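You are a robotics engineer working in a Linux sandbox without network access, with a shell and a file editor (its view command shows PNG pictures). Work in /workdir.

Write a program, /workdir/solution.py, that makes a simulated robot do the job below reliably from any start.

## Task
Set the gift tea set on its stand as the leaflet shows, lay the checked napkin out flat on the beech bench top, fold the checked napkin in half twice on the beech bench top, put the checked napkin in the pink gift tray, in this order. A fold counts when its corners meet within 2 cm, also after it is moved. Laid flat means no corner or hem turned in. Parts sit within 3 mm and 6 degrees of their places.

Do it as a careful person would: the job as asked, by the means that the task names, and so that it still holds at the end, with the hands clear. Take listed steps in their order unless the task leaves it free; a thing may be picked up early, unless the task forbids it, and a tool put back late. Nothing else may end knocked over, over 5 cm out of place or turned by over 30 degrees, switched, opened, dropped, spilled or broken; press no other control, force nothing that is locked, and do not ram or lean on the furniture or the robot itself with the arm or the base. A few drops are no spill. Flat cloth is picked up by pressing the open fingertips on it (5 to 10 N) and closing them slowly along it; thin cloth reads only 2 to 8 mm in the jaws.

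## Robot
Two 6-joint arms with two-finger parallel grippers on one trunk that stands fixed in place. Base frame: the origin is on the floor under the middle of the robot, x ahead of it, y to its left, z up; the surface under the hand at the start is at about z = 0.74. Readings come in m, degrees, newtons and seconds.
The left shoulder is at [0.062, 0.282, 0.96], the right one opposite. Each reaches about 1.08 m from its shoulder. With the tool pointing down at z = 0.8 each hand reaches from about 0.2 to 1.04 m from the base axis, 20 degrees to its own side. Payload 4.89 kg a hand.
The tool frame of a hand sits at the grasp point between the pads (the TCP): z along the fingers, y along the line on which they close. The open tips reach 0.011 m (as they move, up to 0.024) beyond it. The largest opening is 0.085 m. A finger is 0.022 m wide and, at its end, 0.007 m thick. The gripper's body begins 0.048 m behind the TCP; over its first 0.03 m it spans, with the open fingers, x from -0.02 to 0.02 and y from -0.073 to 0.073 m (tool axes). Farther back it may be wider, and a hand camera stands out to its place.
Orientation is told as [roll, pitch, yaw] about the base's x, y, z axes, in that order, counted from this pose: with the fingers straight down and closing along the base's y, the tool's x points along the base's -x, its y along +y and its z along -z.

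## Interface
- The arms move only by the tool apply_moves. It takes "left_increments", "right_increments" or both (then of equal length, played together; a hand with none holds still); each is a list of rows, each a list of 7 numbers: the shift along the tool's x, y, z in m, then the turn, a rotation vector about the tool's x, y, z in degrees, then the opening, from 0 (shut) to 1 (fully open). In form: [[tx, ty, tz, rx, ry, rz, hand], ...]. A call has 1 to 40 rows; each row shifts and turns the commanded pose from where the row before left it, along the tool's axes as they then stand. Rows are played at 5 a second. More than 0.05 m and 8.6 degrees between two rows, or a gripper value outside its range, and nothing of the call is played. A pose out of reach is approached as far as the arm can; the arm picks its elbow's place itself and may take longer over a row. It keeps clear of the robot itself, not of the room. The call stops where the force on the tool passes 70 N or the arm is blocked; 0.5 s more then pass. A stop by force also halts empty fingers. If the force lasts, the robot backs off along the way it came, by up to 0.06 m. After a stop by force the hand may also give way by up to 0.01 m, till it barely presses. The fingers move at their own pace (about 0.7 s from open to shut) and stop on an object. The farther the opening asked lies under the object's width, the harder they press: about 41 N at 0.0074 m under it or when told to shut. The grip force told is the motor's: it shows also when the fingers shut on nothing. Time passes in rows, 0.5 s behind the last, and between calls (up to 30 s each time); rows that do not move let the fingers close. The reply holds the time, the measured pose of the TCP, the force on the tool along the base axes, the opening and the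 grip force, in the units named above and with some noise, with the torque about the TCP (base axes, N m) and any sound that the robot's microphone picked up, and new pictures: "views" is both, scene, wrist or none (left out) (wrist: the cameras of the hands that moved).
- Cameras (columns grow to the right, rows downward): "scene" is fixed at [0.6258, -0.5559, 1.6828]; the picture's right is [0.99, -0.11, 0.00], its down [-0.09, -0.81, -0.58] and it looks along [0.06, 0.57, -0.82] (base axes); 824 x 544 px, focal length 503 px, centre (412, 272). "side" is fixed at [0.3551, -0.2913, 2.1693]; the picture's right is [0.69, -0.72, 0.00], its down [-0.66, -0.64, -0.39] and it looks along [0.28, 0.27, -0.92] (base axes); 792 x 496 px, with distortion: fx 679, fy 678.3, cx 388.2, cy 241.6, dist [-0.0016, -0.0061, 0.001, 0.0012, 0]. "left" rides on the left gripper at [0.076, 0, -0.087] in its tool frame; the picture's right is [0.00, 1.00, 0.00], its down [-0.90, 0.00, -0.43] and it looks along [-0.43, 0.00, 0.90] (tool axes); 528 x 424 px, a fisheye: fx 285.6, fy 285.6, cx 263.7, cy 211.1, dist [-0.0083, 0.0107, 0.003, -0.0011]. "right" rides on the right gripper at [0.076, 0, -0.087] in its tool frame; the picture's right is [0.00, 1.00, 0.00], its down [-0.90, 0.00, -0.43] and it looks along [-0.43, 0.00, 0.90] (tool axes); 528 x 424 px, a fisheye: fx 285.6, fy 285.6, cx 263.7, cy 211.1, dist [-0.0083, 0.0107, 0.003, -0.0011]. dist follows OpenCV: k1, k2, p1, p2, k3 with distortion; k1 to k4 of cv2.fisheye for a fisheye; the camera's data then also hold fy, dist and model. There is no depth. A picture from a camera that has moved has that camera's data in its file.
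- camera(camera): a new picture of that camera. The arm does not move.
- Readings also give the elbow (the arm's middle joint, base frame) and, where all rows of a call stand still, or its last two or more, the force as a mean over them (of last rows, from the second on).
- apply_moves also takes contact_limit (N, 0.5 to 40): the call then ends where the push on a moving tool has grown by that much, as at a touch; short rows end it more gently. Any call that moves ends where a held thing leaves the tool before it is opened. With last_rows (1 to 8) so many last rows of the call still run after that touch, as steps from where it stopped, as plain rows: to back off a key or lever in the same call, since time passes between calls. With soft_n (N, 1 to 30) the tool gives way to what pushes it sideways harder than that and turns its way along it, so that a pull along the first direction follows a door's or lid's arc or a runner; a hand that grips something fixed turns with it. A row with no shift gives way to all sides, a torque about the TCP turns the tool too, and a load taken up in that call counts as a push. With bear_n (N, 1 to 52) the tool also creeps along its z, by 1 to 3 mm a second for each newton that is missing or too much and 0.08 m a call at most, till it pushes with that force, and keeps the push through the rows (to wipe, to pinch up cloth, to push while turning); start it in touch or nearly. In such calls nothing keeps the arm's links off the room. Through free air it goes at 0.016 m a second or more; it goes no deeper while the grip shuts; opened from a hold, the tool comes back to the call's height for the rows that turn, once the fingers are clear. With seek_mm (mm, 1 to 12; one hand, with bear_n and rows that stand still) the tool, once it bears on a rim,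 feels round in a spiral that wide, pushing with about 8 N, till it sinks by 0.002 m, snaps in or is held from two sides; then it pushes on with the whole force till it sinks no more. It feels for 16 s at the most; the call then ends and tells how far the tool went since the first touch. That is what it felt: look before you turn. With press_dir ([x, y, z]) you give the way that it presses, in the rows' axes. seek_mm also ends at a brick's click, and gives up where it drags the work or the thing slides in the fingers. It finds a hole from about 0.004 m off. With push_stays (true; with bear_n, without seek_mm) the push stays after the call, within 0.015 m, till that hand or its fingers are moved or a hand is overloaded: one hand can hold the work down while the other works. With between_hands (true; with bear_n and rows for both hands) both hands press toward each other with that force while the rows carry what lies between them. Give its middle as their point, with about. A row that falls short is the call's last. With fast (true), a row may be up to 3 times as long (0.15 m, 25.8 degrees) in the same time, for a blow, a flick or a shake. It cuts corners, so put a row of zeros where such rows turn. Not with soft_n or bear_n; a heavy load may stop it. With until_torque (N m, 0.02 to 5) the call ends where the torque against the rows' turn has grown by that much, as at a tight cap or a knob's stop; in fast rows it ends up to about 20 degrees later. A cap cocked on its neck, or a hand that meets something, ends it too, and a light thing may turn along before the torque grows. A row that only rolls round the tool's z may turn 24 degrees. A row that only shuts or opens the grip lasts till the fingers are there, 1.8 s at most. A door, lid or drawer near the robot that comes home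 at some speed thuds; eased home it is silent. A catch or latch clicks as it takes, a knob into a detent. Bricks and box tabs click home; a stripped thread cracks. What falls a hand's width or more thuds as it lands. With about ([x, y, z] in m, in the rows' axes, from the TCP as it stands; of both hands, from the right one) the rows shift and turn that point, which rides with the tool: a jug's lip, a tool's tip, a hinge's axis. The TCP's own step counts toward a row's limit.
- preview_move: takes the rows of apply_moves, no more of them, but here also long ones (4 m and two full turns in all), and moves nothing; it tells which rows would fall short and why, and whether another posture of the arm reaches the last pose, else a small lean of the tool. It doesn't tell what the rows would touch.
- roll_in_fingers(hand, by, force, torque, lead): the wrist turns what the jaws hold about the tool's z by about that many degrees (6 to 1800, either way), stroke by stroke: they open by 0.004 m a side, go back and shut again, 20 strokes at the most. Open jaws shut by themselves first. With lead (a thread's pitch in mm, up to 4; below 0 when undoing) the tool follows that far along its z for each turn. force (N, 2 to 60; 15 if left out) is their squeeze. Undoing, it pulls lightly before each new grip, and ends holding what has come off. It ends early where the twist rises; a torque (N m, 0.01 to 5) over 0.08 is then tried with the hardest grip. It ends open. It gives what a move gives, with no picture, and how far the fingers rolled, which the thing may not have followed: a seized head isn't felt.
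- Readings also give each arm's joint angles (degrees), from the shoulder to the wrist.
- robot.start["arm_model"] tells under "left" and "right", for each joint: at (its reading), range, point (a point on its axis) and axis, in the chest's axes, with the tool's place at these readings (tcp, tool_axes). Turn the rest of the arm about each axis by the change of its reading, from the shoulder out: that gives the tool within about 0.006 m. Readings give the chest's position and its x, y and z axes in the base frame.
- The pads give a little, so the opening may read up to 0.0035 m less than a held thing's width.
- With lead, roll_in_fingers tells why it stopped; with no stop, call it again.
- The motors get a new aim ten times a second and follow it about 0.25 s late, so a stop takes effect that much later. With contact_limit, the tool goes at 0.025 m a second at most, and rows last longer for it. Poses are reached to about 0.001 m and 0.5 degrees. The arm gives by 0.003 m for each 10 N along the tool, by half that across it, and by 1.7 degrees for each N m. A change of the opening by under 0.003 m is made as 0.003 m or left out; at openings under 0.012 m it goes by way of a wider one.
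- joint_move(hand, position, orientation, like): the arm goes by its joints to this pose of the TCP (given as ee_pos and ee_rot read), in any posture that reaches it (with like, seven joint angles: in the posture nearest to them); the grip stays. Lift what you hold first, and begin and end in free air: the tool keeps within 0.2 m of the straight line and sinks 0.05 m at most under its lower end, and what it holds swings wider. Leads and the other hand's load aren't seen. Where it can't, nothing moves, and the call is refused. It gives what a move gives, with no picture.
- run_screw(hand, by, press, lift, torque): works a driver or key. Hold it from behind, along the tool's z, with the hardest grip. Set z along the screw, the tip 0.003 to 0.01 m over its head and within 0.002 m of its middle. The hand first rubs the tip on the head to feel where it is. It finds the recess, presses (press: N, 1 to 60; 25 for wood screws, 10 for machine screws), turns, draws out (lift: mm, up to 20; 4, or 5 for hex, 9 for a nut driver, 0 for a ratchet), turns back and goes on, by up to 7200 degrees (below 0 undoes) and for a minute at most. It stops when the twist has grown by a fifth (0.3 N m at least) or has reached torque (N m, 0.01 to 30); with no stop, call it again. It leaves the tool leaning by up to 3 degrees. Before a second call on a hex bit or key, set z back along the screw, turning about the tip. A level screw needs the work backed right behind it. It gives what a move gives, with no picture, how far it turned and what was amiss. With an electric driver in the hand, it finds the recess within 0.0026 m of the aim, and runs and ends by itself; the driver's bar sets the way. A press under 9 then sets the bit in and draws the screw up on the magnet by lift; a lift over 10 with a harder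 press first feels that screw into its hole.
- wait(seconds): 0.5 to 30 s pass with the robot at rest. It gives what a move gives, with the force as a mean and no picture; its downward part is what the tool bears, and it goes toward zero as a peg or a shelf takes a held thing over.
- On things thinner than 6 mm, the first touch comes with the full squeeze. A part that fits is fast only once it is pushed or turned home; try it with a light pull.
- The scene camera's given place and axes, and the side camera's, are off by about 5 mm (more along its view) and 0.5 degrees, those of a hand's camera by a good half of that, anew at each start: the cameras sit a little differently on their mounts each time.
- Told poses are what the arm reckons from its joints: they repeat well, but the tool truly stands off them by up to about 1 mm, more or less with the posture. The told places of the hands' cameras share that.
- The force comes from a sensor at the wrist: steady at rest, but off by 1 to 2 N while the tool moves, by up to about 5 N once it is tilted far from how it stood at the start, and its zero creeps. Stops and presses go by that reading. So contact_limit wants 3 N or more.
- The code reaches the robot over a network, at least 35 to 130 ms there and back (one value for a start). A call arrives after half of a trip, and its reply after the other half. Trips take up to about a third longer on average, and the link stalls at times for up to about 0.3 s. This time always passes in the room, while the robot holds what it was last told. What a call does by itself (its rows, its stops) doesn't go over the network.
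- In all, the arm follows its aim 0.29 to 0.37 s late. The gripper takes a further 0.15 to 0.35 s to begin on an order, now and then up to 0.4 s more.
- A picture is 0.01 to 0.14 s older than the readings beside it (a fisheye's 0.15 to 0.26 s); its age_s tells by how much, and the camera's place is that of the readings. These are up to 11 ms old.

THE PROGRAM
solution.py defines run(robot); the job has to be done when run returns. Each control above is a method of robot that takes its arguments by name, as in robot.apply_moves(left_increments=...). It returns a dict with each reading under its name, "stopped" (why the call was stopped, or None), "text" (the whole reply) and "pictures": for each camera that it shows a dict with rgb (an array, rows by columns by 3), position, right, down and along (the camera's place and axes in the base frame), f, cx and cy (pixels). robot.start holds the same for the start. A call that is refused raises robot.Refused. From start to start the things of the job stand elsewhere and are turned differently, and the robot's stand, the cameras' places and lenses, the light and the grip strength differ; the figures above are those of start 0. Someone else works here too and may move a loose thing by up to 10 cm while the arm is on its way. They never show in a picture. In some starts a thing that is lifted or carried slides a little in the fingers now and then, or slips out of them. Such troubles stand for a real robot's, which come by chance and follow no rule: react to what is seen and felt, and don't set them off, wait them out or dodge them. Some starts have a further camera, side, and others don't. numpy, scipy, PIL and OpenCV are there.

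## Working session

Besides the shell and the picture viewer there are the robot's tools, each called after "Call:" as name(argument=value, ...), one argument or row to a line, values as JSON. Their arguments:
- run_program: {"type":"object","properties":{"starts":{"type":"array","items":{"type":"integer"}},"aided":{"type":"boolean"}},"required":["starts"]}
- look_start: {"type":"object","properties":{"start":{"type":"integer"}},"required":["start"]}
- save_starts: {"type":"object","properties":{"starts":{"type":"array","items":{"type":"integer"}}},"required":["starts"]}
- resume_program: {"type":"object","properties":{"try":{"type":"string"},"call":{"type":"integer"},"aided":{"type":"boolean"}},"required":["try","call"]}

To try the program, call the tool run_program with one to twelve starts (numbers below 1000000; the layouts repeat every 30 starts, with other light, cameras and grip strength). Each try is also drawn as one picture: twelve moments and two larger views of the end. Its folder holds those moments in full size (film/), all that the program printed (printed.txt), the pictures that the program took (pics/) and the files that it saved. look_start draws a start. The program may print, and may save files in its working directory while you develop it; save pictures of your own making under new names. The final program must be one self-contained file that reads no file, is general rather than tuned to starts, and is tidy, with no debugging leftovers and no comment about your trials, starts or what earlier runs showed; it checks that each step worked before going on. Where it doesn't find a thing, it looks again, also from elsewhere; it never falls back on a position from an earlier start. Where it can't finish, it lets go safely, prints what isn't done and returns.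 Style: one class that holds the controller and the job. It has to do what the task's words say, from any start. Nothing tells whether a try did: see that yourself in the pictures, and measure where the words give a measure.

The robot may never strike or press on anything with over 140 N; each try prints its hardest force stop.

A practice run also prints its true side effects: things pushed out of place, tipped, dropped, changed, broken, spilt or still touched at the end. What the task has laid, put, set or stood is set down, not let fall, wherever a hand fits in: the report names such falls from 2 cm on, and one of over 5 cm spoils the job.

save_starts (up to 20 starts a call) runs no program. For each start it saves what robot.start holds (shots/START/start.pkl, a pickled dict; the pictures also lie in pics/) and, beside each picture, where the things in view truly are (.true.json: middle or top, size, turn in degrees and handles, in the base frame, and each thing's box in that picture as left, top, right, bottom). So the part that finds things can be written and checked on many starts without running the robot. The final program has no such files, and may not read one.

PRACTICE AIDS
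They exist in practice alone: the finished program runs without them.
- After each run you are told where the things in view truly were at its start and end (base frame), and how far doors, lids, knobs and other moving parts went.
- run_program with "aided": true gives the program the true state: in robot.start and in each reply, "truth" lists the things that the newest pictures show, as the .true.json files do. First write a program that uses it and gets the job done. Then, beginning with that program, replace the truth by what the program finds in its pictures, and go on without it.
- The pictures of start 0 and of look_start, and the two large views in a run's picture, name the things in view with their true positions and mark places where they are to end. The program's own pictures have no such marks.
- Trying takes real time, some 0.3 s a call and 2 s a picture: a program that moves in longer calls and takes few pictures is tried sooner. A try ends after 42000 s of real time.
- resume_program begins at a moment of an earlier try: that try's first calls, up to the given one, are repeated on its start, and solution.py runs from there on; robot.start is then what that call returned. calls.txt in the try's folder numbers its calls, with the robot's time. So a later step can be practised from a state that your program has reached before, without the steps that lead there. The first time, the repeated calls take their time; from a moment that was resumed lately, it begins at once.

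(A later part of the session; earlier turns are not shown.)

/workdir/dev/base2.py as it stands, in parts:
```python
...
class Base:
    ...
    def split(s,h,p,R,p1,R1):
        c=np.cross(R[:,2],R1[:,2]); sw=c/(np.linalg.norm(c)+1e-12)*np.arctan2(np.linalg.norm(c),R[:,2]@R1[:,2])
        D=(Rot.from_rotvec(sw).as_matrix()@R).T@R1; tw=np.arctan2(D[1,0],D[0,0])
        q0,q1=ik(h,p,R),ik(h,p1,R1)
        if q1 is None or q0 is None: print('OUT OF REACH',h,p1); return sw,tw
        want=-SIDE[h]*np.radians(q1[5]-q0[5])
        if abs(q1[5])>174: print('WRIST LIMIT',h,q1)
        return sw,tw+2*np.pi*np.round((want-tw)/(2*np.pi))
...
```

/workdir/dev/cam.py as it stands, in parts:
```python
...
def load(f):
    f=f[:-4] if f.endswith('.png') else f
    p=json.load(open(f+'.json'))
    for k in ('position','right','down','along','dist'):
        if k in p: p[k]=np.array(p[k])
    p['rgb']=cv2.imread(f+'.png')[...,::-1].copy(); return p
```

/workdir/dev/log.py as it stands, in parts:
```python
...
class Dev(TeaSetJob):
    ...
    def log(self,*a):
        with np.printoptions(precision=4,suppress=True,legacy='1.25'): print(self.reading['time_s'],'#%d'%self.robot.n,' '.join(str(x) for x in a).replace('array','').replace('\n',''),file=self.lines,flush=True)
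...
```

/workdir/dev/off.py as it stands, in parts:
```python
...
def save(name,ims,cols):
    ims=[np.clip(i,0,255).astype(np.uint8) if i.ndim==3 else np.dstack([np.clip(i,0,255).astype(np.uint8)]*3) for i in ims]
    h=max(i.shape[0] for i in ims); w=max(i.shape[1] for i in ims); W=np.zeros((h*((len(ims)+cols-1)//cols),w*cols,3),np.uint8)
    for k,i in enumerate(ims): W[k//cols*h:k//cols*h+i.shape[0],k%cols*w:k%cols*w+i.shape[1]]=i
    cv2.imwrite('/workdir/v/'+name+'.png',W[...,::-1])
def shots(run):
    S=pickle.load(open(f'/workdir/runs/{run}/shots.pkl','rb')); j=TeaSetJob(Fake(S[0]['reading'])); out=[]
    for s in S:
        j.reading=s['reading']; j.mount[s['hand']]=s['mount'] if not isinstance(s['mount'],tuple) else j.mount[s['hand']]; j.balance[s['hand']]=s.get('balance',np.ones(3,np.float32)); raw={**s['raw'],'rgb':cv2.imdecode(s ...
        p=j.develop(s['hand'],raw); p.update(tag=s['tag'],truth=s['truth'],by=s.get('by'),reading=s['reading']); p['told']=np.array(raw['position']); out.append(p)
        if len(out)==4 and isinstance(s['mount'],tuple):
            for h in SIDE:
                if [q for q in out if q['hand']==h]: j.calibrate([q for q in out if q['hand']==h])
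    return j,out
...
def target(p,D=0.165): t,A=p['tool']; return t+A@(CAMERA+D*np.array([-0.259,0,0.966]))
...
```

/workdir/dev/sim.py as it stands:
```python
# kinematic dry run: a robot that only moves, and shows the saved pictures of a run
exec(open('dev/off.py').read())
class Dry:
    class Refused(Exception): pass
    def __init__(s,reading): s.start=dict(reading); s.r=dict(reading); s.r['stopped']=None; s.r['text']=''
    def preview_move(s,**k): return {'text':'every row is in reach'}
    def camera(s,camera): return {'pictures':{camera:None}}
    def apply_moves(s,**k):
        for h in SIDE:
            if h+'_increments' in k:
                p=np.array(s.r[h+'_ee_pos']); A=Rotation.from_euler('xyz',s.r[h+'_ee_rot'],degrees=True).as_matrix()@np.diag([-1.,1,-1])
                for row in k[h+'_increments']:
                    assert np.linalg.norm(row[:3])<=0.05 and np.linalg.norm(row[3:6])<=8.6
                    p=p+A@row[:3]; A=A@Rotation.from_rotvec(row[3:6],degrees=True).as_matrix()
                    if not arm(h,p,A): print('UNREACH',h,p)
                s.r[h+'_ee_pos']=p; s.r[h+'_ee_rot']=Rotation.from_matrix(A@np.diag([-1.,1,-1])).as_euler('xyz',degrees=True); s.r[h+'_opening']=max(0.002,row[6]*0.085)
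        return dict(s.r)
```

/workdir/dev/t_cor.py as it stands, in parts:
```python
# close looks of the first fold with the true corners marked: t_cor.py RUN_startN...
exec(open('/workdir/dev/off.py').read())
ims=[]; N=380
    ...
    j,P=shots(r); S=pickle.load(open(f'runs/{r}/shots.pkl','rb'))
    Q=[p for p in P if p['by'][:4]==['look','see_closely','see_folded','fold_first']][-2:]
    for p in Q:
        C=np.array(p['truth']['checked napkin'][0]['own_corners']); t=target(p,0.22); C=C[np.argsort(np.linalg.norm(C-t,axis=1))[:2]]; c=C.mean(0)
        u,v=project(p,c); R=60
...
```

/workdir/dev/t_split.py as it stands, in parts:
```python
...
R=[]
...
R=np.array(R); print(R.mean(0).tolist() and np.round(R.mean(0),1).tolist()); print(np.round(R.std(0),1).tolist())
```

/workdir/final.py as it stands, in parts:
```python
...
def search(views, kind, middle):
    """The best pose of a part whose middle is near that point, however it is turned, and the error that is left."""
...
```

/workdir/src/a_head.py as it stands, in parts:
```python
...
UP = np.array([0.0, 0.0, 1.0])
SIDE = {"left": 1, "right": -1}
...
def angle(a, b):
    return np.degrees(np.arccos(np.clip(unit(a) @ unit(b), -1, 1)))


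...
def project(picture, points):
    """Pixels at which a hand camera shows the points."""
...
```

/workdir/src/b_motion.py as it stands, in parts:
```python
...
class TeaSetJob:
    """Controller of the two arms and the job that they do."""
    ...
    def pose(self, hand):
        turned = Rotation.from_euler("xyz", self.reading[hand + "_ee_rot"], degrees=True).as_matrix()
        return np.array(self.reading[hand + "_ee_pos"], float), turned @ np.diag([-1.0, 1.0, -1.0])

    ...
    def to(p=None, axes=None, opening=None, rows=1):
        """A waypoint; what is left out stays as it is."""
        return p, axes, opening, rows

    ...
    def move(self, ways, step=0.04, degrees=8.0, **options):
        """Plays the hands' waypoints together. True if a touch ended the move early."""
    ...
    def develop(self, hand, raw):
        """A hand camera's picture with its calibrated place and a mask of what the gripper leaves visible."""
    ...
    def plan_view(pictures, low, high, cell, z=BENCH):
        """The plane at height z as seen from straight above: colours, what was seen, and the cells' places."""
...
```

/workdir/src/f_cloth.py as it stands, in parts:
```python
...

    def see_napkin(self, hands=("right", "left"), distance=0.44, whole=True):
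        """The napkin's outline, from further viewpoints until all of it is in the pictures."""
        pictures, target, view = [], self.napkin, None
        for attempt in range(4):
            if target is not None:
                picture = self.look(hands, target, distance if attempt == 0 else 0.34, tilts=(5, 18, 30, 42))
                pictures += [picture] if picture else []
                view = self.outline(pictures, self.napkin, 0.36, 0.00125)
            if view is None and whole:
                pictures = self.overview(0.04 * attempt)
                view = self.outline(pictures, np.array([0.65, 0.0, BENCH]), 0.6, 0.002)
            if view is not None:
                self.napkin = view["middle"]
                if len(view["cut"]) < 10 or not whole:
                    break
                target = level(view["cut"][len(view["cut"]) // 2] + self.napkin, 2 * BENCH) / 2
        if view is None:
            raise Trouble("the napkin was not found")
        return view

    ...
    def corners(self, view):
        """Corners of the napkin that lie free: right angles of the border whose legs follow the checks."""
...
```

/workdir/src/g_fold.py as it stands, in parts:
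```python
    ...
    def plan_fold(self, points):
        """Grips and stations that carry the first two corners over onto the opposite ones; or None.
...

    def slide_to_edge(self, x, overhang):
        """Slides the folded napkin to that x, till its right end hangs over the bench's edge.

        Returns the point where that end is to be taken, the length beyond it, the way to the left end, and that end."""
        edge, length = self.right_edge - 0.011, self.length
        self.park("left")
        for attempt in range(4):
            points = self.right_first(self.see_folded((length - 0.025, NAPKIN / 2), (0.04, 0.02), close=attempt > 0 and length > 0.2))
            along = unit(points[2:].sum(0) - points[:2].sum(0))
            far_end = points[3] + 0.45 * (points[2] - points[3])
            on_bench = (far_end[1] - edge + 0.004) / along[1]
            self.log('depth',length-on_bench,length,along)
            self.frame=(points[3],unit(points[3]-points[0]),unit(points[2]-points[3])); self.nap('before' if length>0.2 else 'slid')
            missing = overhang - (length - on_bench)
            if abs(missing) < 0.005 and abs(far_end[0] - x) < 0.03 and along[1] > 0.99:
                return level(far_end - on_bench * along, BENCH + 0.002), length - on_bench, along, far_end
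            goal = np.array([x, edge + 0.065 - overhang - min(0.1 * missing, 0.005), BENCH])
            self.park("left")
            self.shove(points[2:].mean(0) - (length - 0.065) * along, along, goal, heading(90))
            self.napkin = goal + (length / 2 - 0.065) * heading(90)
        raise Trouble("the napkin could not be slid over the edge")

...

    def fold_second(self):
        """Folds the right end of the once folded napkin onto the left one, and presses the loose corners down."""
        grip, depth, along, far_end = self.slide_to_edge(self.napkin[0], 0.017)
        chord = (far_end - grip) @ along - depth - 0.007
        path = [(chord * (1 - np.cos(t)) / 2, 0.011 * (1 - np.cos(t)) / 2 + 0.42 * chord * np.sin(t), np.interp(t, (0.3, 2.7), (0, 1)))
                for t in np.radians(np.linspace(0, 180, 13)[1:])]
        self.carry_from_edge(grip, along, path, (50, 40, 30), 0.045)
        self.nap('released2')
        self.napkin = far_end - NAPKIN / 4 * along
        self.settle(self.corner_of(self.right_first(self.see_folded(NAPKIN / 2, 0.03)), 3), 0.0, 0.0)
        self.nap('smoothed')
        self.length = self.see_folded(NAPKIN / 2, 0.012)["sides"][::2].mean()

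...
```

```bash
cd /workdir && cat >> dev/t_split.py <<'E'
np.set_printoptions(precision=2)
O=R.reshape(-1,2,7,3)[:,::-1].reshape(-1,7,3)
for k in (0,1):
    y=R[:,6,k]
    for name,X in (('bot',[R[:,2,k]]),('bot0,drift',[R[:,1,k],R[:,2,k]-R[:,1,k]]),('bot,top0',[R[:,2,k],R[:,0,k]]),('bot,top0 a s z',[R[:,2,k],R[:,0,0],R[:,0,1],R[:,0,2]]),('bot a s z,top0',[R[:,2,0],R[:,2,1],R[:,2,2],R[:,0,k]]),('bot,top0,other',[R[:,2,k],R[:,0,k],O[:,2,k]])):
        A=np.column_stack([np.ones(len(y)),*X]); c=np.linalg.lstsq(A,y,rcond=None)[0]; r=y-A@c; print('as'[k],name,c,round(r.std(),1),round(abs(r).max()))
E
python3 dev/t_split.py 073 074 | tail -12; python3 dev/t_split.py 067 068 073 074 | tail -14; grep -n "plan [0-9]\|pinched\|NAP released \|NAP flat" runs/074_start{78,85,63}/log.txt | cut -c1-90 | tail -22
```

```text
a bot [-2.99 -0.59] 5.7 14
a bot0,drift [-2.32 -0.37 -0.72] 5.5 12
a bot,top0 [-1.16 -0.58  0.32] 5.6 14
a bot,top0 a s z [-1.18 -0.58  0.34  0.05  0.1 ] 5.6 15
a bot a s z,top0 [ 0.19 -0.6   0.29  0.01  0.33] 5.4 13
a bot,top0,other [-1.86 -0.62  0.35 -0.07] 5.6 15
s bot [-3.7  -0.47] 4.9 13
s bot0,drift [-3.33 -0.4  -0.6 ] 4.9 13
s bot,top0 [-1.47 -0.46  0.3 ] 4.8 12
s bot,top0 a s z [-4.14 -0.47 -0.51  0.34  0.03] 4.4 13
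s bot a s z,top0 [ 2.21  0.38 -0.52  0.06  0.44] 4.1 16
s bot,top0,other [ 0.41 -0.46  0.34  0.29] 4.6 12
[[-5.4, -7.2, 4.9], [-5.0, -5.4, 4.0], [-8.2, -5.4, 2.9], [-7.8, -7.4, 2.0], [-11.2, -11.8, 10.8], [-6.0, -8.5, 4.2], [1.9, -1.2, 2.2]]
[[3.5, 3.4, 4.3], [4.4, 3.8, 3.9], [6.4, 4.5, 3.0], [8.1, 7.1, 1.8], [6.7, 5.9, 5.5], [7.0, 7.0, 3.2], [6.8, 5.3, 3.3]]
a bot [-2.99 -0.59] 5.7 14
a bot0,drift [-2.32 -0.37 -0.72] 5.5 12
a bot,top0 [-1.16 -0.58  0.32] 5.6 14
a bot,top0 a s z [-1.18 -0.58  0.34  0.05  0.1 ] 5.6 15
a bot a s z,top0 [ 0.19 -0.6   0.29  0.01  0.33] 5.4 13
a bot,top0,other [-1.86 -0.62  0.35 -0.07] 5.6 15
s bot [-3.7  -0.47] 4.9 13
s bot0,drift [-3.33 -0.4  -0.6 ] 4.9 13
s bot,top0 [-1.47 -0.46  0.3 ] 4.8 12
s bot,top0 a s z [-4.14 -0.47 -0.51  0.34  0.03] 4.4 13
s bot a s z,top0 [ 2.21  0.38 -0.52  0.06  0.44] 4.1 16
s bot,top0,other [ 0.41 -0.46  0.34  0.29] 4.6 12
runs/074_start78/log.txt:243:890.1 #427 NAP flat [[469, -267, 4], [754, -252, 1], [740, 30
runs/074_start78/log.txt:245:890.1 #428 plan 15 [('right', 0, 47), ('left', 0, 45)]
runs/074_start78/log.txt:250:908.5 #434 pinched {'right': 0.002, 'left': 0.002}
runs/074_start78/log.txt:251:917.8 #437 NAP released [[473, -264, 1], [480, -254, 17], [45
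runs/074_start85/log.txt:162:451.5 #217 pinched {'right': 0.0016}
runs/074_start85/log.txt:168:474.2 #226 pinched {'left': 0.0012}
runs/074_start85/log.txt:175:525.5 #252 pinched {'right': 0.0027}
runs/074_start85/log.txt:181:549.1 #261 pinched {'left': 0.0016}
runs/074_start85/log.txt:191:598.9 #287 pinched {'left': 0.002, 'right': 0.002}
runs/074_start85/log.txt:203:680.5 #328 NAP flat [[778, -154, 1], [493, -146, 2], [498, 14
runs/074_start85/log.txt:205:680.5 #329 plan 56 [('right', 0, 45), ('left', 0, 43)]
runs/074_start85/log.txt:210:698.8 #335 pinched {'right': 0.002, 'left': 0.0024}
runs/074_start85/log.txt:211:708.0 #338 NAP released [[489, -140, 5], [505, -146, 1], [491
runs/074_start63/log.txt:212:672.0 #292 pinched {'right': 0.0022}
runs/074_start63/log.txt:218:693.2 #301 pinched {'left': 0.0025}
runs/074_start63/log.txt:228:752.9 #329 pinched {'left': 0.0011, 'right': 0.0025}
runs/074_start63/log.txt:266:953.0 #427 pinched {'left': 0.0022, 'right': 0.0022}
runs/074_start63/log.txt:290:1086.3 #490 pinched {'left': 0.0025, 'right': 0.0014}
runs/074_start63/log.txt:302:1173.4 #532 NAP flat [[433, 86, 5], [432, -197, 1], [716, -19
runs/074_start63/log.txt:304:1173.4 #533 plan 45 [('right', 0, 52), ('left', 0, 47)]
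runs/074_start63/log.txt:309:1191.0 #539 pinched {'right': 0.0014, 'left': 0.0022}
runs/074_start63/log.txt:310:1200.5 #542 NAP released [[411, 88, 5], [447, -193, 1], [440,
```

```bash
cd /workdir && cat > dev/t_second.py <<'E'
import sys,glob,re,numpy as np,itertools
np.set_printoptions(precision=1,suppress=True,linewidth=200)
R=[]
def rel(l): return np.array([[float(x) for x in t.split(',')] for t in l.split()[4:8]])
for run in sys.argv[1:]:
  for d in sorted(glob.glob(f'/workdir/runs/{run}_start*')):
    L=[l for l in open(d+'/log.txt') if ' REL ' in l]
    for i,l in enumerate(L):
        if 'REL smoothed' in l:
            B=rel([m for m in L[:i] if 'REL before' in m][-1]); o=np.argsort(B[:,0]); r,le=o[:2],o[2:]; f=lambda q:'%3d,%3d,%3d'%tuple(q); S=rel(l)
            E=[m for m in L[i+1:i+6] if 'REL loaded' in m or 'REL end' in m]
            if any('before' in m for m in L[i+1:L.index(E[-1]) if E else i+1]): E=E[:1]
            mx=lambda C,n=3: max(np.linalg.norm((a-b)[:n]) for a,b in itertools.combinations(C,2))
            out=[B[le[0]]-B[le[1]],B[r[0]]-B[r[1]],S[r[0]]-S[r[1]],S[r].mean(0)-S[le].mean(0)]
            X=rel(E[-1]) if E else S; out.append(X[r].mean(0)-X[le].mean(0)); R.append(out)
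            print(d.split('/')[-1].replace('start','').ljust(7),'L',f(out[0]),'>',f(X[le[0]]-X[le[1]]),'R',f(out[1]),'>',f(out[2]),'>',f(X[r[0]]-X[r[1]]),'| R-L v0 %3d'%(B[r,1].mean()-B[le,1].mean()),f(out[3]),'>',f(out[4]),'| max %2d > %2d (flat %2d)'%(mx(S),mx(X),mx(X,2)))
R=np.array(R); print(R.mean(0)[3:],R.std(0)[3:])
E
python3 dev/t_second.py 068 073 074
```

```text
068_1   L  -3, -4,  2 >   0, -4,  3 R  -4,  2,  6 >   3,  2, -7 >   2,  0, -7 | R-L v0  -1   3, -2,  7 >   0, -4,  8 | max 12 > 14 (flat  6)
068_11  L  -4,-11, -2 >  -8, -5,  0 R  -1,  0,-14 >  -7, -4,  9 >  -3,  1, 12 | R-L v0  -5  -1, -4,  4 >  -1, -1,  6 | max 16 > 14 (flat  9)
068_14  L  -4,-16,  4 >  -2,-11,  1 R  -1, -1, -7 >   5, -6, 10 >  -2, -8, 10 | R-L v0 -10   1, -2,  6 >  -2, -2, 11 | max 17 > 21 (flat 12)
068_16  L  -1,  2,-12 >   0,  4, -5 R  -4, -6, -2 >  -2, -4, -1 >  -1, -3,  0 | R-L v0 -11   2, -3,  4 >   0, -3,  5 | max  9 > 10 (flat  7)
068_19  L   0, -1,  4 >  -1, -4,  1 R   0, -1,  3 >   3,  1, -1 >   4,  3, -1 | R-L v0  -4  11,  4,  4 >  -1,  0,  9 | max 15 > 11 (flat  5)
068_20  L   0,  2,  1 >  -5, -9,  0 R  -2,  1,  2 >   1, -1, -1 >   4,  3, -4 | R-L v0  -6   7,  1,  1 >  -1, -4,  2 | max  8 > 12 (flat 11)
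068_25  L  -5, -9,  7 >  -3,-11,  0 R   0,  2, 10 >   3,  0, -7 >   4,  3,-10 | R-L v0  -6   0, -6,  3 >  -5, -9,  5 | max 13 > 20 (flat 18)
068_27  L  -5,  9,  7 >   3,  6,  4 R  -1, 10, -9 >   2,  4,  3 >   0,  7,  4 | R-L v0   0   3,  0,  2 >   2,  3,  4 | max  6 > 13 (flat 10)
068_3   L  -2,  2, -1 >  -1,  2, -1 R  -4, 10, -7 >  -2,  2,  2 >  -2,  4,  2 | R-L v0  -2   6,  2,  1 >   1,  2,  1 | max  8 >  5 (flat  5)
068_4   L   0,  1,  6 >  -2, -9,  1 R  -1,  2, -1 >  -3,  1,  0 >  -6, -3, -1 | R-L v0  -4   3, -1,  3 >  -6, -8,  4 | max  7 > 17 (flat 17)
068_6   L -17,  6,-10 > -20, 15, -2 R  -3, -8,-10 >  10,-16,  1 >   7,-15, -2 | R-L v0  -3   4, -1,  1 >   2, -3,  1 | max 23 > 25 (flat 25)
068_9   L  -6, -9,  8 >  -7, -7,  9 R  -5, 21, -7 >   1, 15,  4 >   7, 19,  2 | R-L v0  -8   7,  0,  1 >   7, -1,  1 | max 18 > 20 (flat 20)
073_32  L  -1, -4,  0 >   0, -3,  2 R  -2,  2,  0 >   7,  1, -3 >  -8,  1,  0 | R-L v0  -2   5, -5,  1 >   0, -9, -5 | max 10 > 12 (flat 11)
073_36  L  -6, -5,  6 >   2, -4,-12 R  -3, -7,  9 >  14, -1, -5 > -14,-11, -1 | R-L v0  -6   7,  2,  0 >   2,  4, -5 | max 16 > 17 (flat 17)
073_37  L  -7,  5,  7 > 135,172,  0 R  -1,  0,  1 >   3,  6, -9 >  88,148,  4 | R-L v0  -1  11, -6,  8 >  16,-14,  8 | max 18 > 218 (flat 218)
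073_38  L -12,  5,  7 >   2,  0, -2 R  -2,  2,  7 >  12,  4,-15 >  -2,  0,  1 | R-L v0  -7   0, -2,  5 >  -2,  0, -2 | max 19 >  4 (flat  4)
073_39  L  -5,  0, -4 >   2,  2,  2 R  -6,  3,  1 >   2,  0,  0 >   2, -1,  0 | R-L v0   1   3, -4,  5 >   2, -5, -2 | max 10 >  7 (flat  7)
073_42  L  -2, -2,  0 >  -2, -1,  1 R  -1,  3,  0 >   1,  4,  3 >   1,  4,  3 | R-L v0   0   4,  0,  2 >   4,  0,  2 | max  7 >  7 (flat  6)
073_44  L  -4,  0,  0 > -19,233,-17 R  -2, -1,  3 >   6,  2, -4 >   2,280, -6 | R-L v0  -3  13,-15,  5 > 233, 28, -5 | max 22 > 363 (flat 363)
073_46  L -12,  9, 13 >  12, 10, -1 R  -2, -4,  8 >   6,  4, -7 >  -9,  0,  3 | R-L v0  -7   5, -4,  1 >  -3, -3, -1 | max 17 > 16 (flat 16)
073_52  L  -3,  0, -4 >   1,  1,  2 R  -1,  1,  1 >   1,  2, -1 >  -4,  3,  0 | R-L v0  -1   7, -2,  4 >  -1, -3, -4 | max  9 >  7 (flat  5)
073_53  L  -2, -1,  0 >   2,  3,  8 R  -4, -3, 11 >   2,  0, -6 >  -3,  0,  1 | R-L v0  -4  11,  0,  6 >  -3, -4, -8 | max 14 > 14 (flat  8)
073_57  L  -5,  1, -2 >   3,  2, -1 R   0,  1, 10 >  -7, 15, -9 >   1, 11,  6 | R-L v0 -10   3,  3,  4 >   1, -2, -6 | max 18 > 12 (flat 11)
073_58  L  -3, -1,  0 >  -1,  0, -1 R  -2,  3, -2 >  -4,  4, 10 >   0,  2,  0 | R-L v0   4   0,  5,  9 >   0,  4, -7 | max 16 >  9 (flat  5)
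074_61  L  -3, -7, -3 >   3, -2, 13 R  -1, -4, -9 >  -4, -8,  7 >   0, -2, -1 | R-L v0  -2   0, -1,  6 >   2, -2, -6 | max 12 > 13 (flat  5)
074_63  L  -6,-17, -4 >   9,-11,  1 R  -7,  4, -9 >  -3, -1,  6 >  -1, -4, -2 | R-L v0  -8  -3, -5,  2 >   2, -4,  0 | max 19 > 14 (flat 14)
074_64  L  -6, -9,  0 >   1, -5,  1 R  -7, -2,  2 >  20,  8, -4 > -14,  3,  2 | R-L v0 -10  -1,  0,  7 >   0, -3, -8 | max 21 > 14 (flat 14)
074_71  L  -6, -3,  5 >   2, -4, -2 R  -2, -6,  9 >   7, -1, -6 >  -7,  0,  3 | R-L v0 -10   5,  1,  1 >  -1, -2, -2 | max 11 >  7 (flat  7)
074_77  L  -5, -2,  5 >  -8, -1, -6 R  -7,  4, -7 >  17, 10, 11 > -45, 18, -5 | R-L v0  -2   0,  5,  5 >  12, -5, -1 | max 22 > 48 (flat 48)
074_77  L  -2, 10, -4 >  -1, 18, -2 R  -7, 12,  3 >   6, 13, -3 >  -1,  9,  0 | R-L v0  -3   1,  4,  7 >   1, -3, -6 | max 17 > 18 (flat 18)
074_78  L  -7,-19,  4 >   3,-19, -8 R  -1, -3, 11 >   5, -6,-12 >  -2, -4,  0 | R-L v0  -5  -2, -4,  7 >   2, -6, -6 | max 19 > 20 (flat 19)
074_85  L  -2, -1,  0 >   6,  3,  1 R  -5, 16, -2 >   2, 13,  0 >  -1, 15, -1 | R-L v0   1   3,  4, 12 >  -1, 10, -6 | max 17 > 19 (flat 19)
074_86  L  -1,  6,  0 >   0,  6,  0 R  -3, 10, -4 >  -3,  8,  7 >   4,  4, -6 | R-L v0  -2   1, -3,  5 >   1, -6, -4 | max 11 > 11 (flat 11)
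074_89  L  -5, -7,  0 >   0, -1, -1 R  -4, -6,  2 >   5, -5, -2 >  -2, -2,  4 | R-L v0 -11   0,  0,  6 >   0,  1, -3 | max  8 >  6 (flat  3)
[[ 3.6 -1.2  4.5]
 [ 7.7 -1.7 -0.7]] [[ 4.   4.   2.7]
 [39.5  6.8  5.4]]
```

```bash
cd /workdir && cat > dev/t_cor2.py <<'E'
# right loose corner before and after the second fold with the true corners marked
exec(open('/workdir/dev/off.py').read())
ims=[]; N=380
for r in sys.argv[1:]:
    j,P=shots(r)
    k=[i for i,p in enumerate(P) if p['by'][:4]==['look','see_napkin','see_folded','fold_second']][0]
    f=[i for i,p in enumerate(P[:k]) if p['by'][:4]==['look','see_closely','see_folded','fold_first']][-2:]
    e=[i for i,p in enumerate(P[:k]) if p['by'][:4]==['look','see_closely','see_folded','slide_to_edge']][-2:]
    for i in [min(x,key=lambda i:target(P[i],0.22)[1]) for x in (f,e)]+[k,k+1]:
        p=P[i]; C=np.array(p['truth']['checked napkin'][0]['own_corners']); o=np.argsort(C[:,1])[:2 if i<k else 4]; c=C[o].mean(0)
        u,v=project(p,c); R=int(0.06/np.linalg.norm(c-p['position'])*285)
        im=cv2.getRectSubPix(p['rgb'].astype(np.float32),(2*R,2*R),(float(u),float(v))); im=cv2.resize(im*220/np.percentile(im,95),(N,N),interpolation=cv2.INTER_CUBIC)
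        for n in o:
            q=C[n]; a=(project(p,q)-[u,v])*N/(2*R)+N/2; cv2.circle(im,(int(a[0]),int(a[1])),3,(255,0,0),-1); cv2.putText(im,'%s%d'%('abcd'[n],1000*q[2]-740),(int(a[0])+4,int(a[1])),0,0.5,(255,0,0))
        cv2.putText(im,r.replace('start',''),(3,15),0,0.5,(255,255,255)); ims.append(im)
save('sc',ims,4)
E
OMP_NUM_THREADS=1 python3 dev/t_cor2.py 074_start64 074_start77 073_start36; for r in 069 070 071 072; do ls -d runs/${r}_*; head -2 runs/${r}_*/log.txt | cut -c1-100; done
```

```text
runs/069_start9
221.5 #109 plan 45 [('right', 0, 52), ('left', 0, 47)]
226.3 #111 shot 0 right pinch/main/run ([[412, -27, 1], [423, -317, 3], [709, -309, 1], [696, -37, 1
runs/070_start4
435.2 #194 NAP arc [[466, -296, 41], [456, -290, 41], [446, -284, 50], [470, -292, 38]] [6, 12, 14, 
435.2 #194 REL arc -27,38,41 -21,28,41 -16,18,50 -23,42,38 max 28 top 182
runs/071_start4
436.6 #193 view 135 55 0.4 0
437.9 #195 NAP arc [[431, -282, 3], [431, -278, 5], [432, -284, 5], [433, -284, 1]] [3, 3, 4, 4, 6, 
runs/072_start4
441.1 #196 shot 0 right look/see_tray/slide_tray ([[432, -276, 4], [431, -273, 6], [433, -278, 6], [
451.3 #199 tray grip 0.0041 25.8
```

View /workdir/v/sc.png

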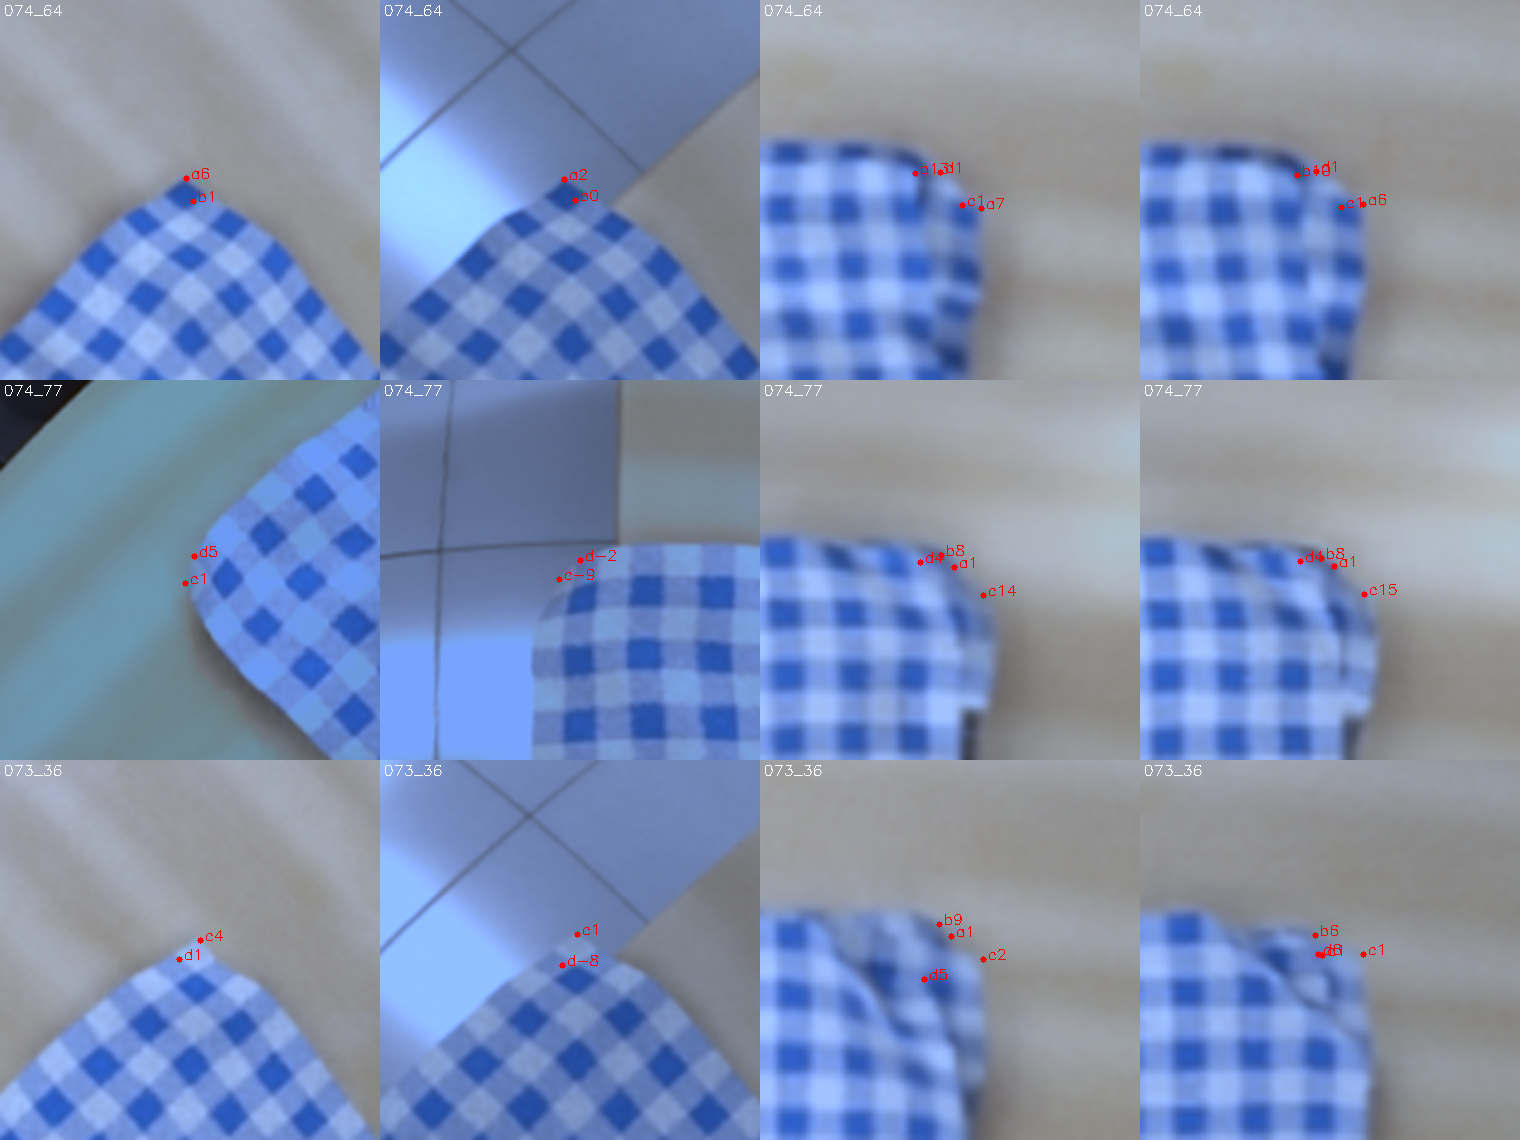

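```bash
cd /workdir && cat > dev/t_mid.py <<'E'
exec(open('dev/sim.py').read())
import re
np.set_printoptions(precision=2,suppress=True,linewidth=200,legacy='1.25')
TeaSetJob.log=lambda s,*a: None
def arr(s): return np.array([float(x) for x in re.findall(r'-?\d+\.?\d*(?:e-?\d+)?',s)])
for d in sorted(glob.glob('runs/07[34]_start*')):
    ls=[l for l in open(d+'/log.txt') if re.search(r'#\d+ flat ',l)][:1]
    for l in ls:
        call=int(l.split()[1][1:]); S=pickle.load(open(d+'/shots.pkl','rb')); s=[s for s in S if s['call']<=call][-1]
        j=TeaSetJob(Dry(s['reading'])); j.__dict__.update(pickle.loads(pickle.load(open(d+'/states.pkl','rb'))[call]))
        P=arr(l.split(' flat ')[1]).reshape(4,3); corners=min((np.roll(P,-e,0) for e in range(4)),key=lambda c:(c[3]-c[0])[0]); plan=j.plan_fold(corners)
        if not plan: continue
        grips,st=plan; o=d[-11:]
        for k in (5,6,7):
            j.move({h:[j.to(*st[k][h],0)] for h in SIDE}); o+=' |'
            for h,c in zip(grips,corners[[3,2]]):
                raw={**[s for s in S if s['hand']==h][0]['raw']}; raw['rgb']=np.zeros((424,528,3),np.uint8); p,A=j.pose(h)
                raw['right'],raw['down'],raw['along']=A@[0,1,0],A@[-0.9,0,-0.43],A@[-0.43,0,0.9]; pic=j.develop(h,raw)
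                im,seen,pl=j.plan_view([pic],c-0.06,c+0.06,0.002); r=np.linalg.norm(pl[~seen]-c,axis=1).min(initial=0.06)
                o+=' %s px%4d,%4d r%2d v%2d'%(h[0],*project(pic,c),1000*r,angle(pic['position']-c,UP))
        print(o)
E
OMP_NUM_THREADS=1 python3 dev/t_mid.py; grep -n "def cloth_mask" -A16 src/c_scene.py
```

```text
073_start32 | r px 463, 161 r45 v46 l px 467, 223 r46 v15 | r px 428, 187 r56 v49 l px 431, 217 r55 v15 | r px 389, 220 r60 v57 l px 386, 231 r35 v31
073_start36 | r px 465, 166 r42 v47 l px 445, 183 r60 v27 | r px 430, 193 r53 v50 l px 401, 177 r60 v27 | r px 390, 229 r60 v58 l px 363, 197 r54 v36
073_start37 | r px 469, 227 r42 v37 l px 465, 223 r48 v15 | r px 426, 249 r46 v35 l px 429, 217 r52 v15 | r px 382, 267 r15 v37 l px 386, 229 r34 v31
073_start39 | r px  90, 268 r31 v17 l px 484, 204 r30 v18 | r px 115, 267 r21 v 1 l px 440, 196 r47 v23 | r px 143, 272 r10 v13 l px 391, 212 r59 v41
073_start42 | r px 468, 193 r42 v42 l px 485, 209 r29 v19 | r px 429, 219 r57 v42 l px 441, 200 r46 v24 | r px 387, 245 r41 v47 l px 392, 217 r60 v42
073_start44 | r px 471, 263 r38 v33 l px 502, 187 r16 v22 | r px 419, 283 r26 v29 l px 451, 176 r37 v32 | r px 374, 292 r 7 v28 l px 396, 197 r55 v52
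073_start46 | r px 449, 278 r34 v25 l px 428, 195 r60 v24 | r px 398, 291 r 8 v17 l px 391, 193 r60 v18 | r px 359, 292 r 2 v11 l px 360, 210 r44 v23
073_start52 | r px  90, 265 r34 v16 l px 489, 213 r26 v20 | r px 116, 264 r22 v 1 l px 447, 206 r42 v24 | r px 146, 269 r10 v14 l px 398, 223 r56 v42
073_start53 | r px 467, 196 r42 v42 l px 469, 229 r43 v16 | r px 427, 221 r58 v43 l px 433, 224 r54 v16 | r px 385, 247 r45 v47 l px 388, 239 r38 v32
073_start57 | r px  96, 271 r38 v16 l px 475, 213 r36 v19 | r px 122, 271 r26 v 0 l px 431, 206 r53 v26 | r px 152, 276 r12 v15 l px 383, 223 r60 v44
073_start58 | r px 464, 162 r43 v46 l px 508, 187 r12 v23 | r px 430, 189 r54 v49 l px 457, 174 r35 v31 | r px 391, 223 r60 v57 l px 401, 195 r54 v51
074_start61 | r px 468, 224 r42 v37 l px 464, 227 r48 v16 | r px 424, 247 r45 v35 l px 428, 222 r58 v16 | r px 380, 265 r15 v37 l px 384, 236 r37 v32
074_start63 | r px 465, 168 r43 v48 l px 482, 210 r32 v19 | r px 431, 196 r54 v51 l px 438, 202 r49 v24 | r px 393, 230 r60 v58 l px 388, 218 r60 v42
074_start64 | r px 459, 232 r49 v38 l px 497, 190 r20 v23 | r px 416, 254 r51 v37 l px 446, 178 r41 v32 | r px 373, 271 r18 v38 l px 390, 198 r59 v53
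074_start71 | r px 473, 231 r38 v38 l px 484, 214 r30 v20 | r px 429, 255 r52 v36 l px 440, 206 r48 v25 | r px 385, 274 r18 v37 l px 390, 223 r60 v43
074_start77 | r px 477, 228 r35 v37 l px 462, 224 r50 v15 | r px 431, 252 r53 v35 l px 425, 220 r59 v16 | r px 386, 271 r19 v37 l px 382, 235 r37 v32
074_start78 | r px 472, 198 r39 v42 l px 466, 227 r46 v16 | r px 433, 223 r55 v43 l px 430, 222 r57 v16 | r px 392, 250 r45 v47 l px 386, 237 r37 v32
074_start85 | r px 461, 226 r49 v37 l px 476, 183 r36 v28 | r px 417, 248 r46 v35 l px 425, 171 r56 v34 | r px 375, 264 r15 v37 l px 375, 191 r60 v50
074_start86 | r px 469, 197 r41 v42 l px 498, 189 r18 v23 | r px 430, 223 r56 v43 l px 445, 177 r41 v32 | r px 388, 250 r46 v47 l px 386, 198 r59 v53
074_start89 | r px 466, 160 r43 v46 l px 480, 207 r32 v18 | r px 432, 186 r54 v49 l px 435, 198 r50 v24 | r px 395, 219 r60 v56 l px 384, 214 r60 v42
139:    def cloth_mask(image, where, cell):
140-        """The napkin: what is paler than beech close to blue checks."""
141-        blue, green, _ = tones(image, 0.7)
142-        bluer = cv2.morphologyEx(blue, cv2.MORPH_TOPHAT, np.ones((2 * int(0.008 / cell) + 1,) * 2))
143-        checks = grown(where & (blue > 0.68) & (bluer > 0.15) & (green > -0.15), 0.013 / cell)
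144-        mask = where & checks & (blue > 0.27) & (green > -0.15)
145-        found = blobs(grown(grown(mask, 1), -1), 0.0012 / cell ** 2)
146-        if not found:
147-            return np.zeros_like(where)
148-        outlines, _ = cv2.findContours(found[0].astype(np.uint8), cv2.RETR_EXTERNAL, cv2.CHAIN_APPROX_NONE)
149-        return cv2.fillPoly(np.zeros(mask.shape, np.uint8), outlines, 1) > 0
```

```bash
cd /workdir && cat >> dev/t_split.py <<'E'
for k,n in enumerate('LR'): print(n,np.round(R[k::2].mean(0),1).tolist(),np.median(R[k::2,6],0))
E
python3 dev/t_split.py 073 074 | tail -2; cat dev/ed.py; cat dev/t_flow.py; sed -n 1,138p src/c_scene.py
```

```text
L [[-6.0, -7.2, 4.2], [-3.7, -4.7, 3.5], [-6.3, -4.9, 2.9], [-6.0, -7.7, 1.8], [-10.8, -12.3, 11.1], [-4.9, -8.2, 4.9], [1.1, -0.4, 3.1]] [0.97 0.86 3.  ]
R [[-4.9, -7.3, 5.5], [-6.2, -6.2, 4.4], [-10.1, -5.8, 2.9], [-9.6, -7.0, 2.1], [-11.6, -11.3, 10.5], [-7.0, -8.9, 3.5], [2.6, -1.9, 1.4]] [ 2.02 -1.    1.  ]
def sub(f,a,b,n=1):
    f='/workdir/src/'+f; s=open(f).read(); assert s.count(a)==n,(f,a,s.count(a)); open(f,'w').write(s.replace(a,b))
A,M,B,C,D,E,F,G,H='a_head.py a_model.py b_motion.py c_scene.py d_tea.py e_tray.py f_cloth.py g_fold.py h_job.py'.split()
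exec(open('dev/t_way.py').read().split('def true_leaf')[0])
def f(n):
    j=layout(n); F,R=j.front,j.right_edge; j.make_room(); j.reading['time_s']=j.robot.r['time_s']=0; S={'c':np.array([F+0.2+j.beyond,j.lane,BENCH+0.002]),'h':np.array([0.1485,0.1485])}
    def view(*a,**k):
        c,h=S['c'],S['h']; P=[c+[u*h[0],v*h[1],0] for u,v in ((-1,-1),(1,-1),(1,1),(-1,1))]
        for p in P: p[1]=max(p[1],R)
        b=np.vstack([np.linspace(a,e,int(1000*np.linalg.norm(a-e)),endpoint=False) for a,e in zip(P,P[1:]+P[:1])]); j.napkin=level(b.mean(0),BENCH)
        return {'border':b,'area':4*h[0]*h[1],'middle':j.napkin,'cut':[]}
    j.see_napkin=view; j.outline=view; j.shoot=lambda h:1
    let_go,shove,carry=j.let_go,j.shove,j.carry_from_edge
    def lg(*a):
        let_go(*a)
        if S['h'][0]>0.1: S['h'][0]/=2; S['c'][0]-=S['h'][0]
    def sh(p,d,g,gd): shove(p,d,g,gd); S['c'][:2]+=(g-p)[:2]
    def ca(*a):
        carry(*a)
        if S['h'][1]>0.1: S['h'][1]/=2; S['c'][1]+=S['h'][1]
        else: S['c'][:2]=j.tray[0][:2]
    j.let_go,j.shove,j.carry_from_edge=lg,sh,ca
    ok=j.succeeds(j.pack_napkin,'x'); j.return_tray()
    return '%d %s %s'%(n,ok,[a[0] if a[0][0]!='T' and len(a[0])<20 else a for a in j.L])
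if __name__=='__main__':
  with Pool(2) as pool:
    R=list(pool.imap(f,range(30))); print(R[0]); print([r[:8] for r in R]); print([r[:1500] for r in R if 'TROUBLE' in r][:3])

    # ------------------------------------------------------------------ the bench and what is on it

    def overview(self, shift=0.0):
        """Four pictures that cover the near part of the bench."""
        pictures = []
        for x, tilt in ((0.43, 0), (0.76, 20)):
            targets = {"left": np.array([x, 0.33 + shift, BENCH]), "right": np.array([x, -0.22 + shift, BENCH])}
            self.travel({hand: self.viewpoint(targets[hand], 0.42, 180, tilt) for hand in SIDE}, 1.0)
            pictures += [self.shoot(hand) for hand in SIDE]
        return pictures

    def balance_colours(self, pictures):
        """Scales each camera's colours so that the beech comes out grey."""
        for hand in SIDE:
            own = [picture for picture in pictures if picture["hand"] == hand]
            image, seen, _ = self.plan_view(own, (0.46, 0.2 * SIDE[hand] - 0.15), (0.85, 0.2 * SIDE[hand] + 0.4), 0.005)
            ratios = np.log((image[seen] + 1) / (image[seen][:, 1:2] + 1))
            warm = ratios[:, 2] < np.median(ratios[:, 2]) + 0.1
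            gains = np.exp(-np.median(ratios[warm], 0)).astype(np.float32)
            self.balance[hand] = self.balance[hand] * gains
            for picture in own:
                picture["rgb"] = picture["rgb"] * gains

    def survey(self):
        for shift in SHIFTS:
            pictures = self.overview(shift)
            self.balance_colours(pictures)
            for hand in SIDE:
                self.calibrate([picture for picture in pictures if picture["hand"] == hand])
            if self.read_bench(pictures):
                return pictures
        raise Trouble("the bench, the stand or the tray was not found")

    def read_bench(self, pictures):
        cell = 0.003
        image, seen, places = self.plan_view(pictures, (0.2, -0.7), (1.1, 0.8), cell)
        blue, green, _ = tones(image)
        xs, ys = places[:, 0, 0], places[0, :, 1]
        self.front = self.bench_edge(xs, np.where(seen, blue, 0.5)[:, (ys > -0.3) & (ys < 0.55)])
        self.right_edge = self.bench_edge(ys, np.where(seen, blue, 0.5)[(xs > self.front) & (xs < self.front + 0.45)].T)
        on_bench = seen & (places[..., 0] > self.front) & (places[..., 1] > self.right_edge)
        cloth = self.cloth_mask(image, on_bench, cell)
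        self.napkin = places[cloth].mean(0) if cloth.any() else None
        self.heap = np.insert(places[::4, ::4][cloth[::4, ::4]] + 0.005 * UP, 3, 0.012, axis=1)
        paper = on_bench & ~grown(cloth, 3) & (blue > 0.3) & (green > -0.12) & (places[..., 0] > self.front + 0.36)
        paper &= (places[..., 1] > self.right_edge + 0.2) & (places[..., 1] < self.right_edge + 1.1)
        for blob in blobs(grown(grown(paper, -2), 2), 0.01 / cell ** 2)[:1]:
            self.leaflet = self.foot_line(places[blob])
        self.tray = self.find_tray(pictures)
        self.stand = self.find_stand(pictures)
        self.board = self.find_board(pictures) if self.stand else None
        return None not in (self.tray, self.stand, self.board)

    @staticmethod
    def bench_edge(positions, blue):
        """The position in its first half at which a blueness map drops most steeply from the floor's tone to the beech's."""
        profile = np.clip(np.percentile(blue, 35, axis=1), -0.1, 0.6)
        drop = gaussian_filter1d((profile[:-6] - profile[6:]) * (profile[6:] < 0.15), 1.5)[:len(profile) // 2]
        return positions[3 + drop.argmax()] + 0.009

    @staticmethod
    def foot_line(points):
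        """Middle, backward direction and half length of the edge on which the leaflet stands."""
        hull = cv2.approxPolyDP(cv2.convexHull(points[:, :2].astype(np.float32)), 0.004, True)[:, 0]
        edges = [(level(a, BENCH), level(b, BENCH)) for a, b in zip(hull, np.roll(hull, -1, 0))]
        a, b = max(edges, key=lambda e: (e[0][1] - e[1][1]) - 0.7 * abs(e[0][0] - e[1][0]))
        length = np.linalg.norm(b - a)
        return (a + b) / 2, np.cross(UP, unit(b - a)), max(length / 2, 0.42 - length / 2)

    def find_tray(self, pictures):
        cell = 0.002
        image, seen, places = self.plan_view(pictures, (0.2, -0.7), (1.2, 0.3), cell, BENCH + TRAY[2])
        pink = grown(grown(seen & (tones(image)[1] < -0.11), 2), -2)
        for blob in blobs(pink, 0.004 / cell ** 2)[:2]:
            middle, yaw, sides = rectangle(places[blob])
            if np.abs(sides - 2 * TRAY[0]).max() < 0.025:
                ray = min((middle - picture["position"] for picture in pictures), key=np.linalg.norm)
                for axis, side in zip((heading(yaw), heading(yaw + 90)), sides):
                    middle += axis * np.clip(ray @ axis / 0.15, -1, 1) * (side / 2 - TRAY[0])
                return middle, (yaw + 45) % 90 - 45
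        return None

    @staticmethod
    def match(maps, pattern, places, reach_out, yaws):
        """Place (middle, yaw) and score of the best fit of pattern(x, y, yaw), one layer for each map."""
        cell = places[1, 0, 0] - places[0, 0, 0]
        n = int(reach_out / cell)
        x, y = np.mgrid[-n:n + 1, -n:n + 1] * cell
        best = (-np.inf, None)
        for yaw in yaws:
            c, s, _ = heading(yaw)
            layers = pattern(c * x + s * y, c * y - s * x, yaw)
            score = sum(cv2.filter2D(m.astype(np.float32), -1, layer.astype(np.float32), borderType=cv2.BORDER_CONSTANT)
                        for m, layer in zip(maps, layers))
            i = np.unravel_index(score.argmax(), score.shape)
            if score[i] > best[0]:
                best = (score[i], (level(places[i], BENCH), float(yaw)))
        return best

    def find_stand(self, pictures):
        """The stand is a pale sheet with five dark seats."""
        image, seen, places = self.plan_view(pictures, (self.front, -0.2), (self.front + 0.45, 0.75), 0.003, BENCH + STAND[2])
        blue, green, bright = tones(image, 1.2)
        dark = np.clip(cv2.morphologyEx(bright, cv2.MORPH_BLACKHAT, np.ones((17, 17))) / 0.5, 0, 1) * seen
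        pale = np.clip(blue / 0.25, 0, 1) * (blue < 0.9) * (green > -0.12) * seen

        def pattern(x, y, _):
            seat = np.any([np.hypot(x - u, y - v) < r - 0.002 for (u, v), r in zip(SEATS, SEAT_RADII)], 0)
            sheet = (np.abs(x) < STAND[0]) & (np.abs(y) < STAND[1])
            around = (np.abs(x) < STAND[0] + 0.012) & (np.abs(y) < STAND[1] + 0.012) & ~sheet
            return seat / seat.sum() - (sheet & ~seat) / (sheet & ~seat).sum(), 0.5 * (sheet / sheet.sum() - around / around.sum())

        score, place = self.match((dark, pale), pattern, places, 0.135, np.arange(0, 360, 3))
        self.scores = [score]
        return place if score > 0.45 else None

    def find_board(self, pictures):
        """The board has the bench's colour, so it is found by the shade outside its four edges."""
        rises = 0
        for picture in pictures:
            image, seen, places = self.plan_view([picture], (self.front + 0.1, -0.1), (self.front + 0.5, 0.7), 0.002, BENCH + BOARD[2])
            blue, green, bright = tones(image, 0.6)
            wood = grown(seen, -3) & grown((blue < 0.3) & (np.abs(green) < 0.1), -2) & (box_gap(places, self.stand, STAND) > 0.008)
            slopes = [cv2.blur(slope * wood, size) for slope, size in zip(np.gradient(bright), ((5, 1), (1, 5)))]
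            rises = np.maximum(rises, [np.clip((sign * slope - 0.015) / 0.06, 0, 1) for slope in slopes for sign in (1, -1)])

        def pattern(x, y, _):
            def edge(across, along, length):
                weight = (np.exp(-(across / 0.0025) ** 2) - 0.25 * np.exp(-((across - 0.01) / 0.005) ** 2)) * (np.abs(along) < length)
                return weight / weight[weight > 0].sum()
            return [edge(BOARD[1] - sign * y, x, BOARD[0]) for sign in (1, -1)] + [edge(BOARD[0] + sign * x, y, BOARD[1]) for sign in (1, -1)]

        score, place = self.match(rises, pattern, places, 0.14, np.arange(66, 115, 1.5))
        self.scores.append(score)
        return place if score > 0.6 else None

    @staticmethod
```

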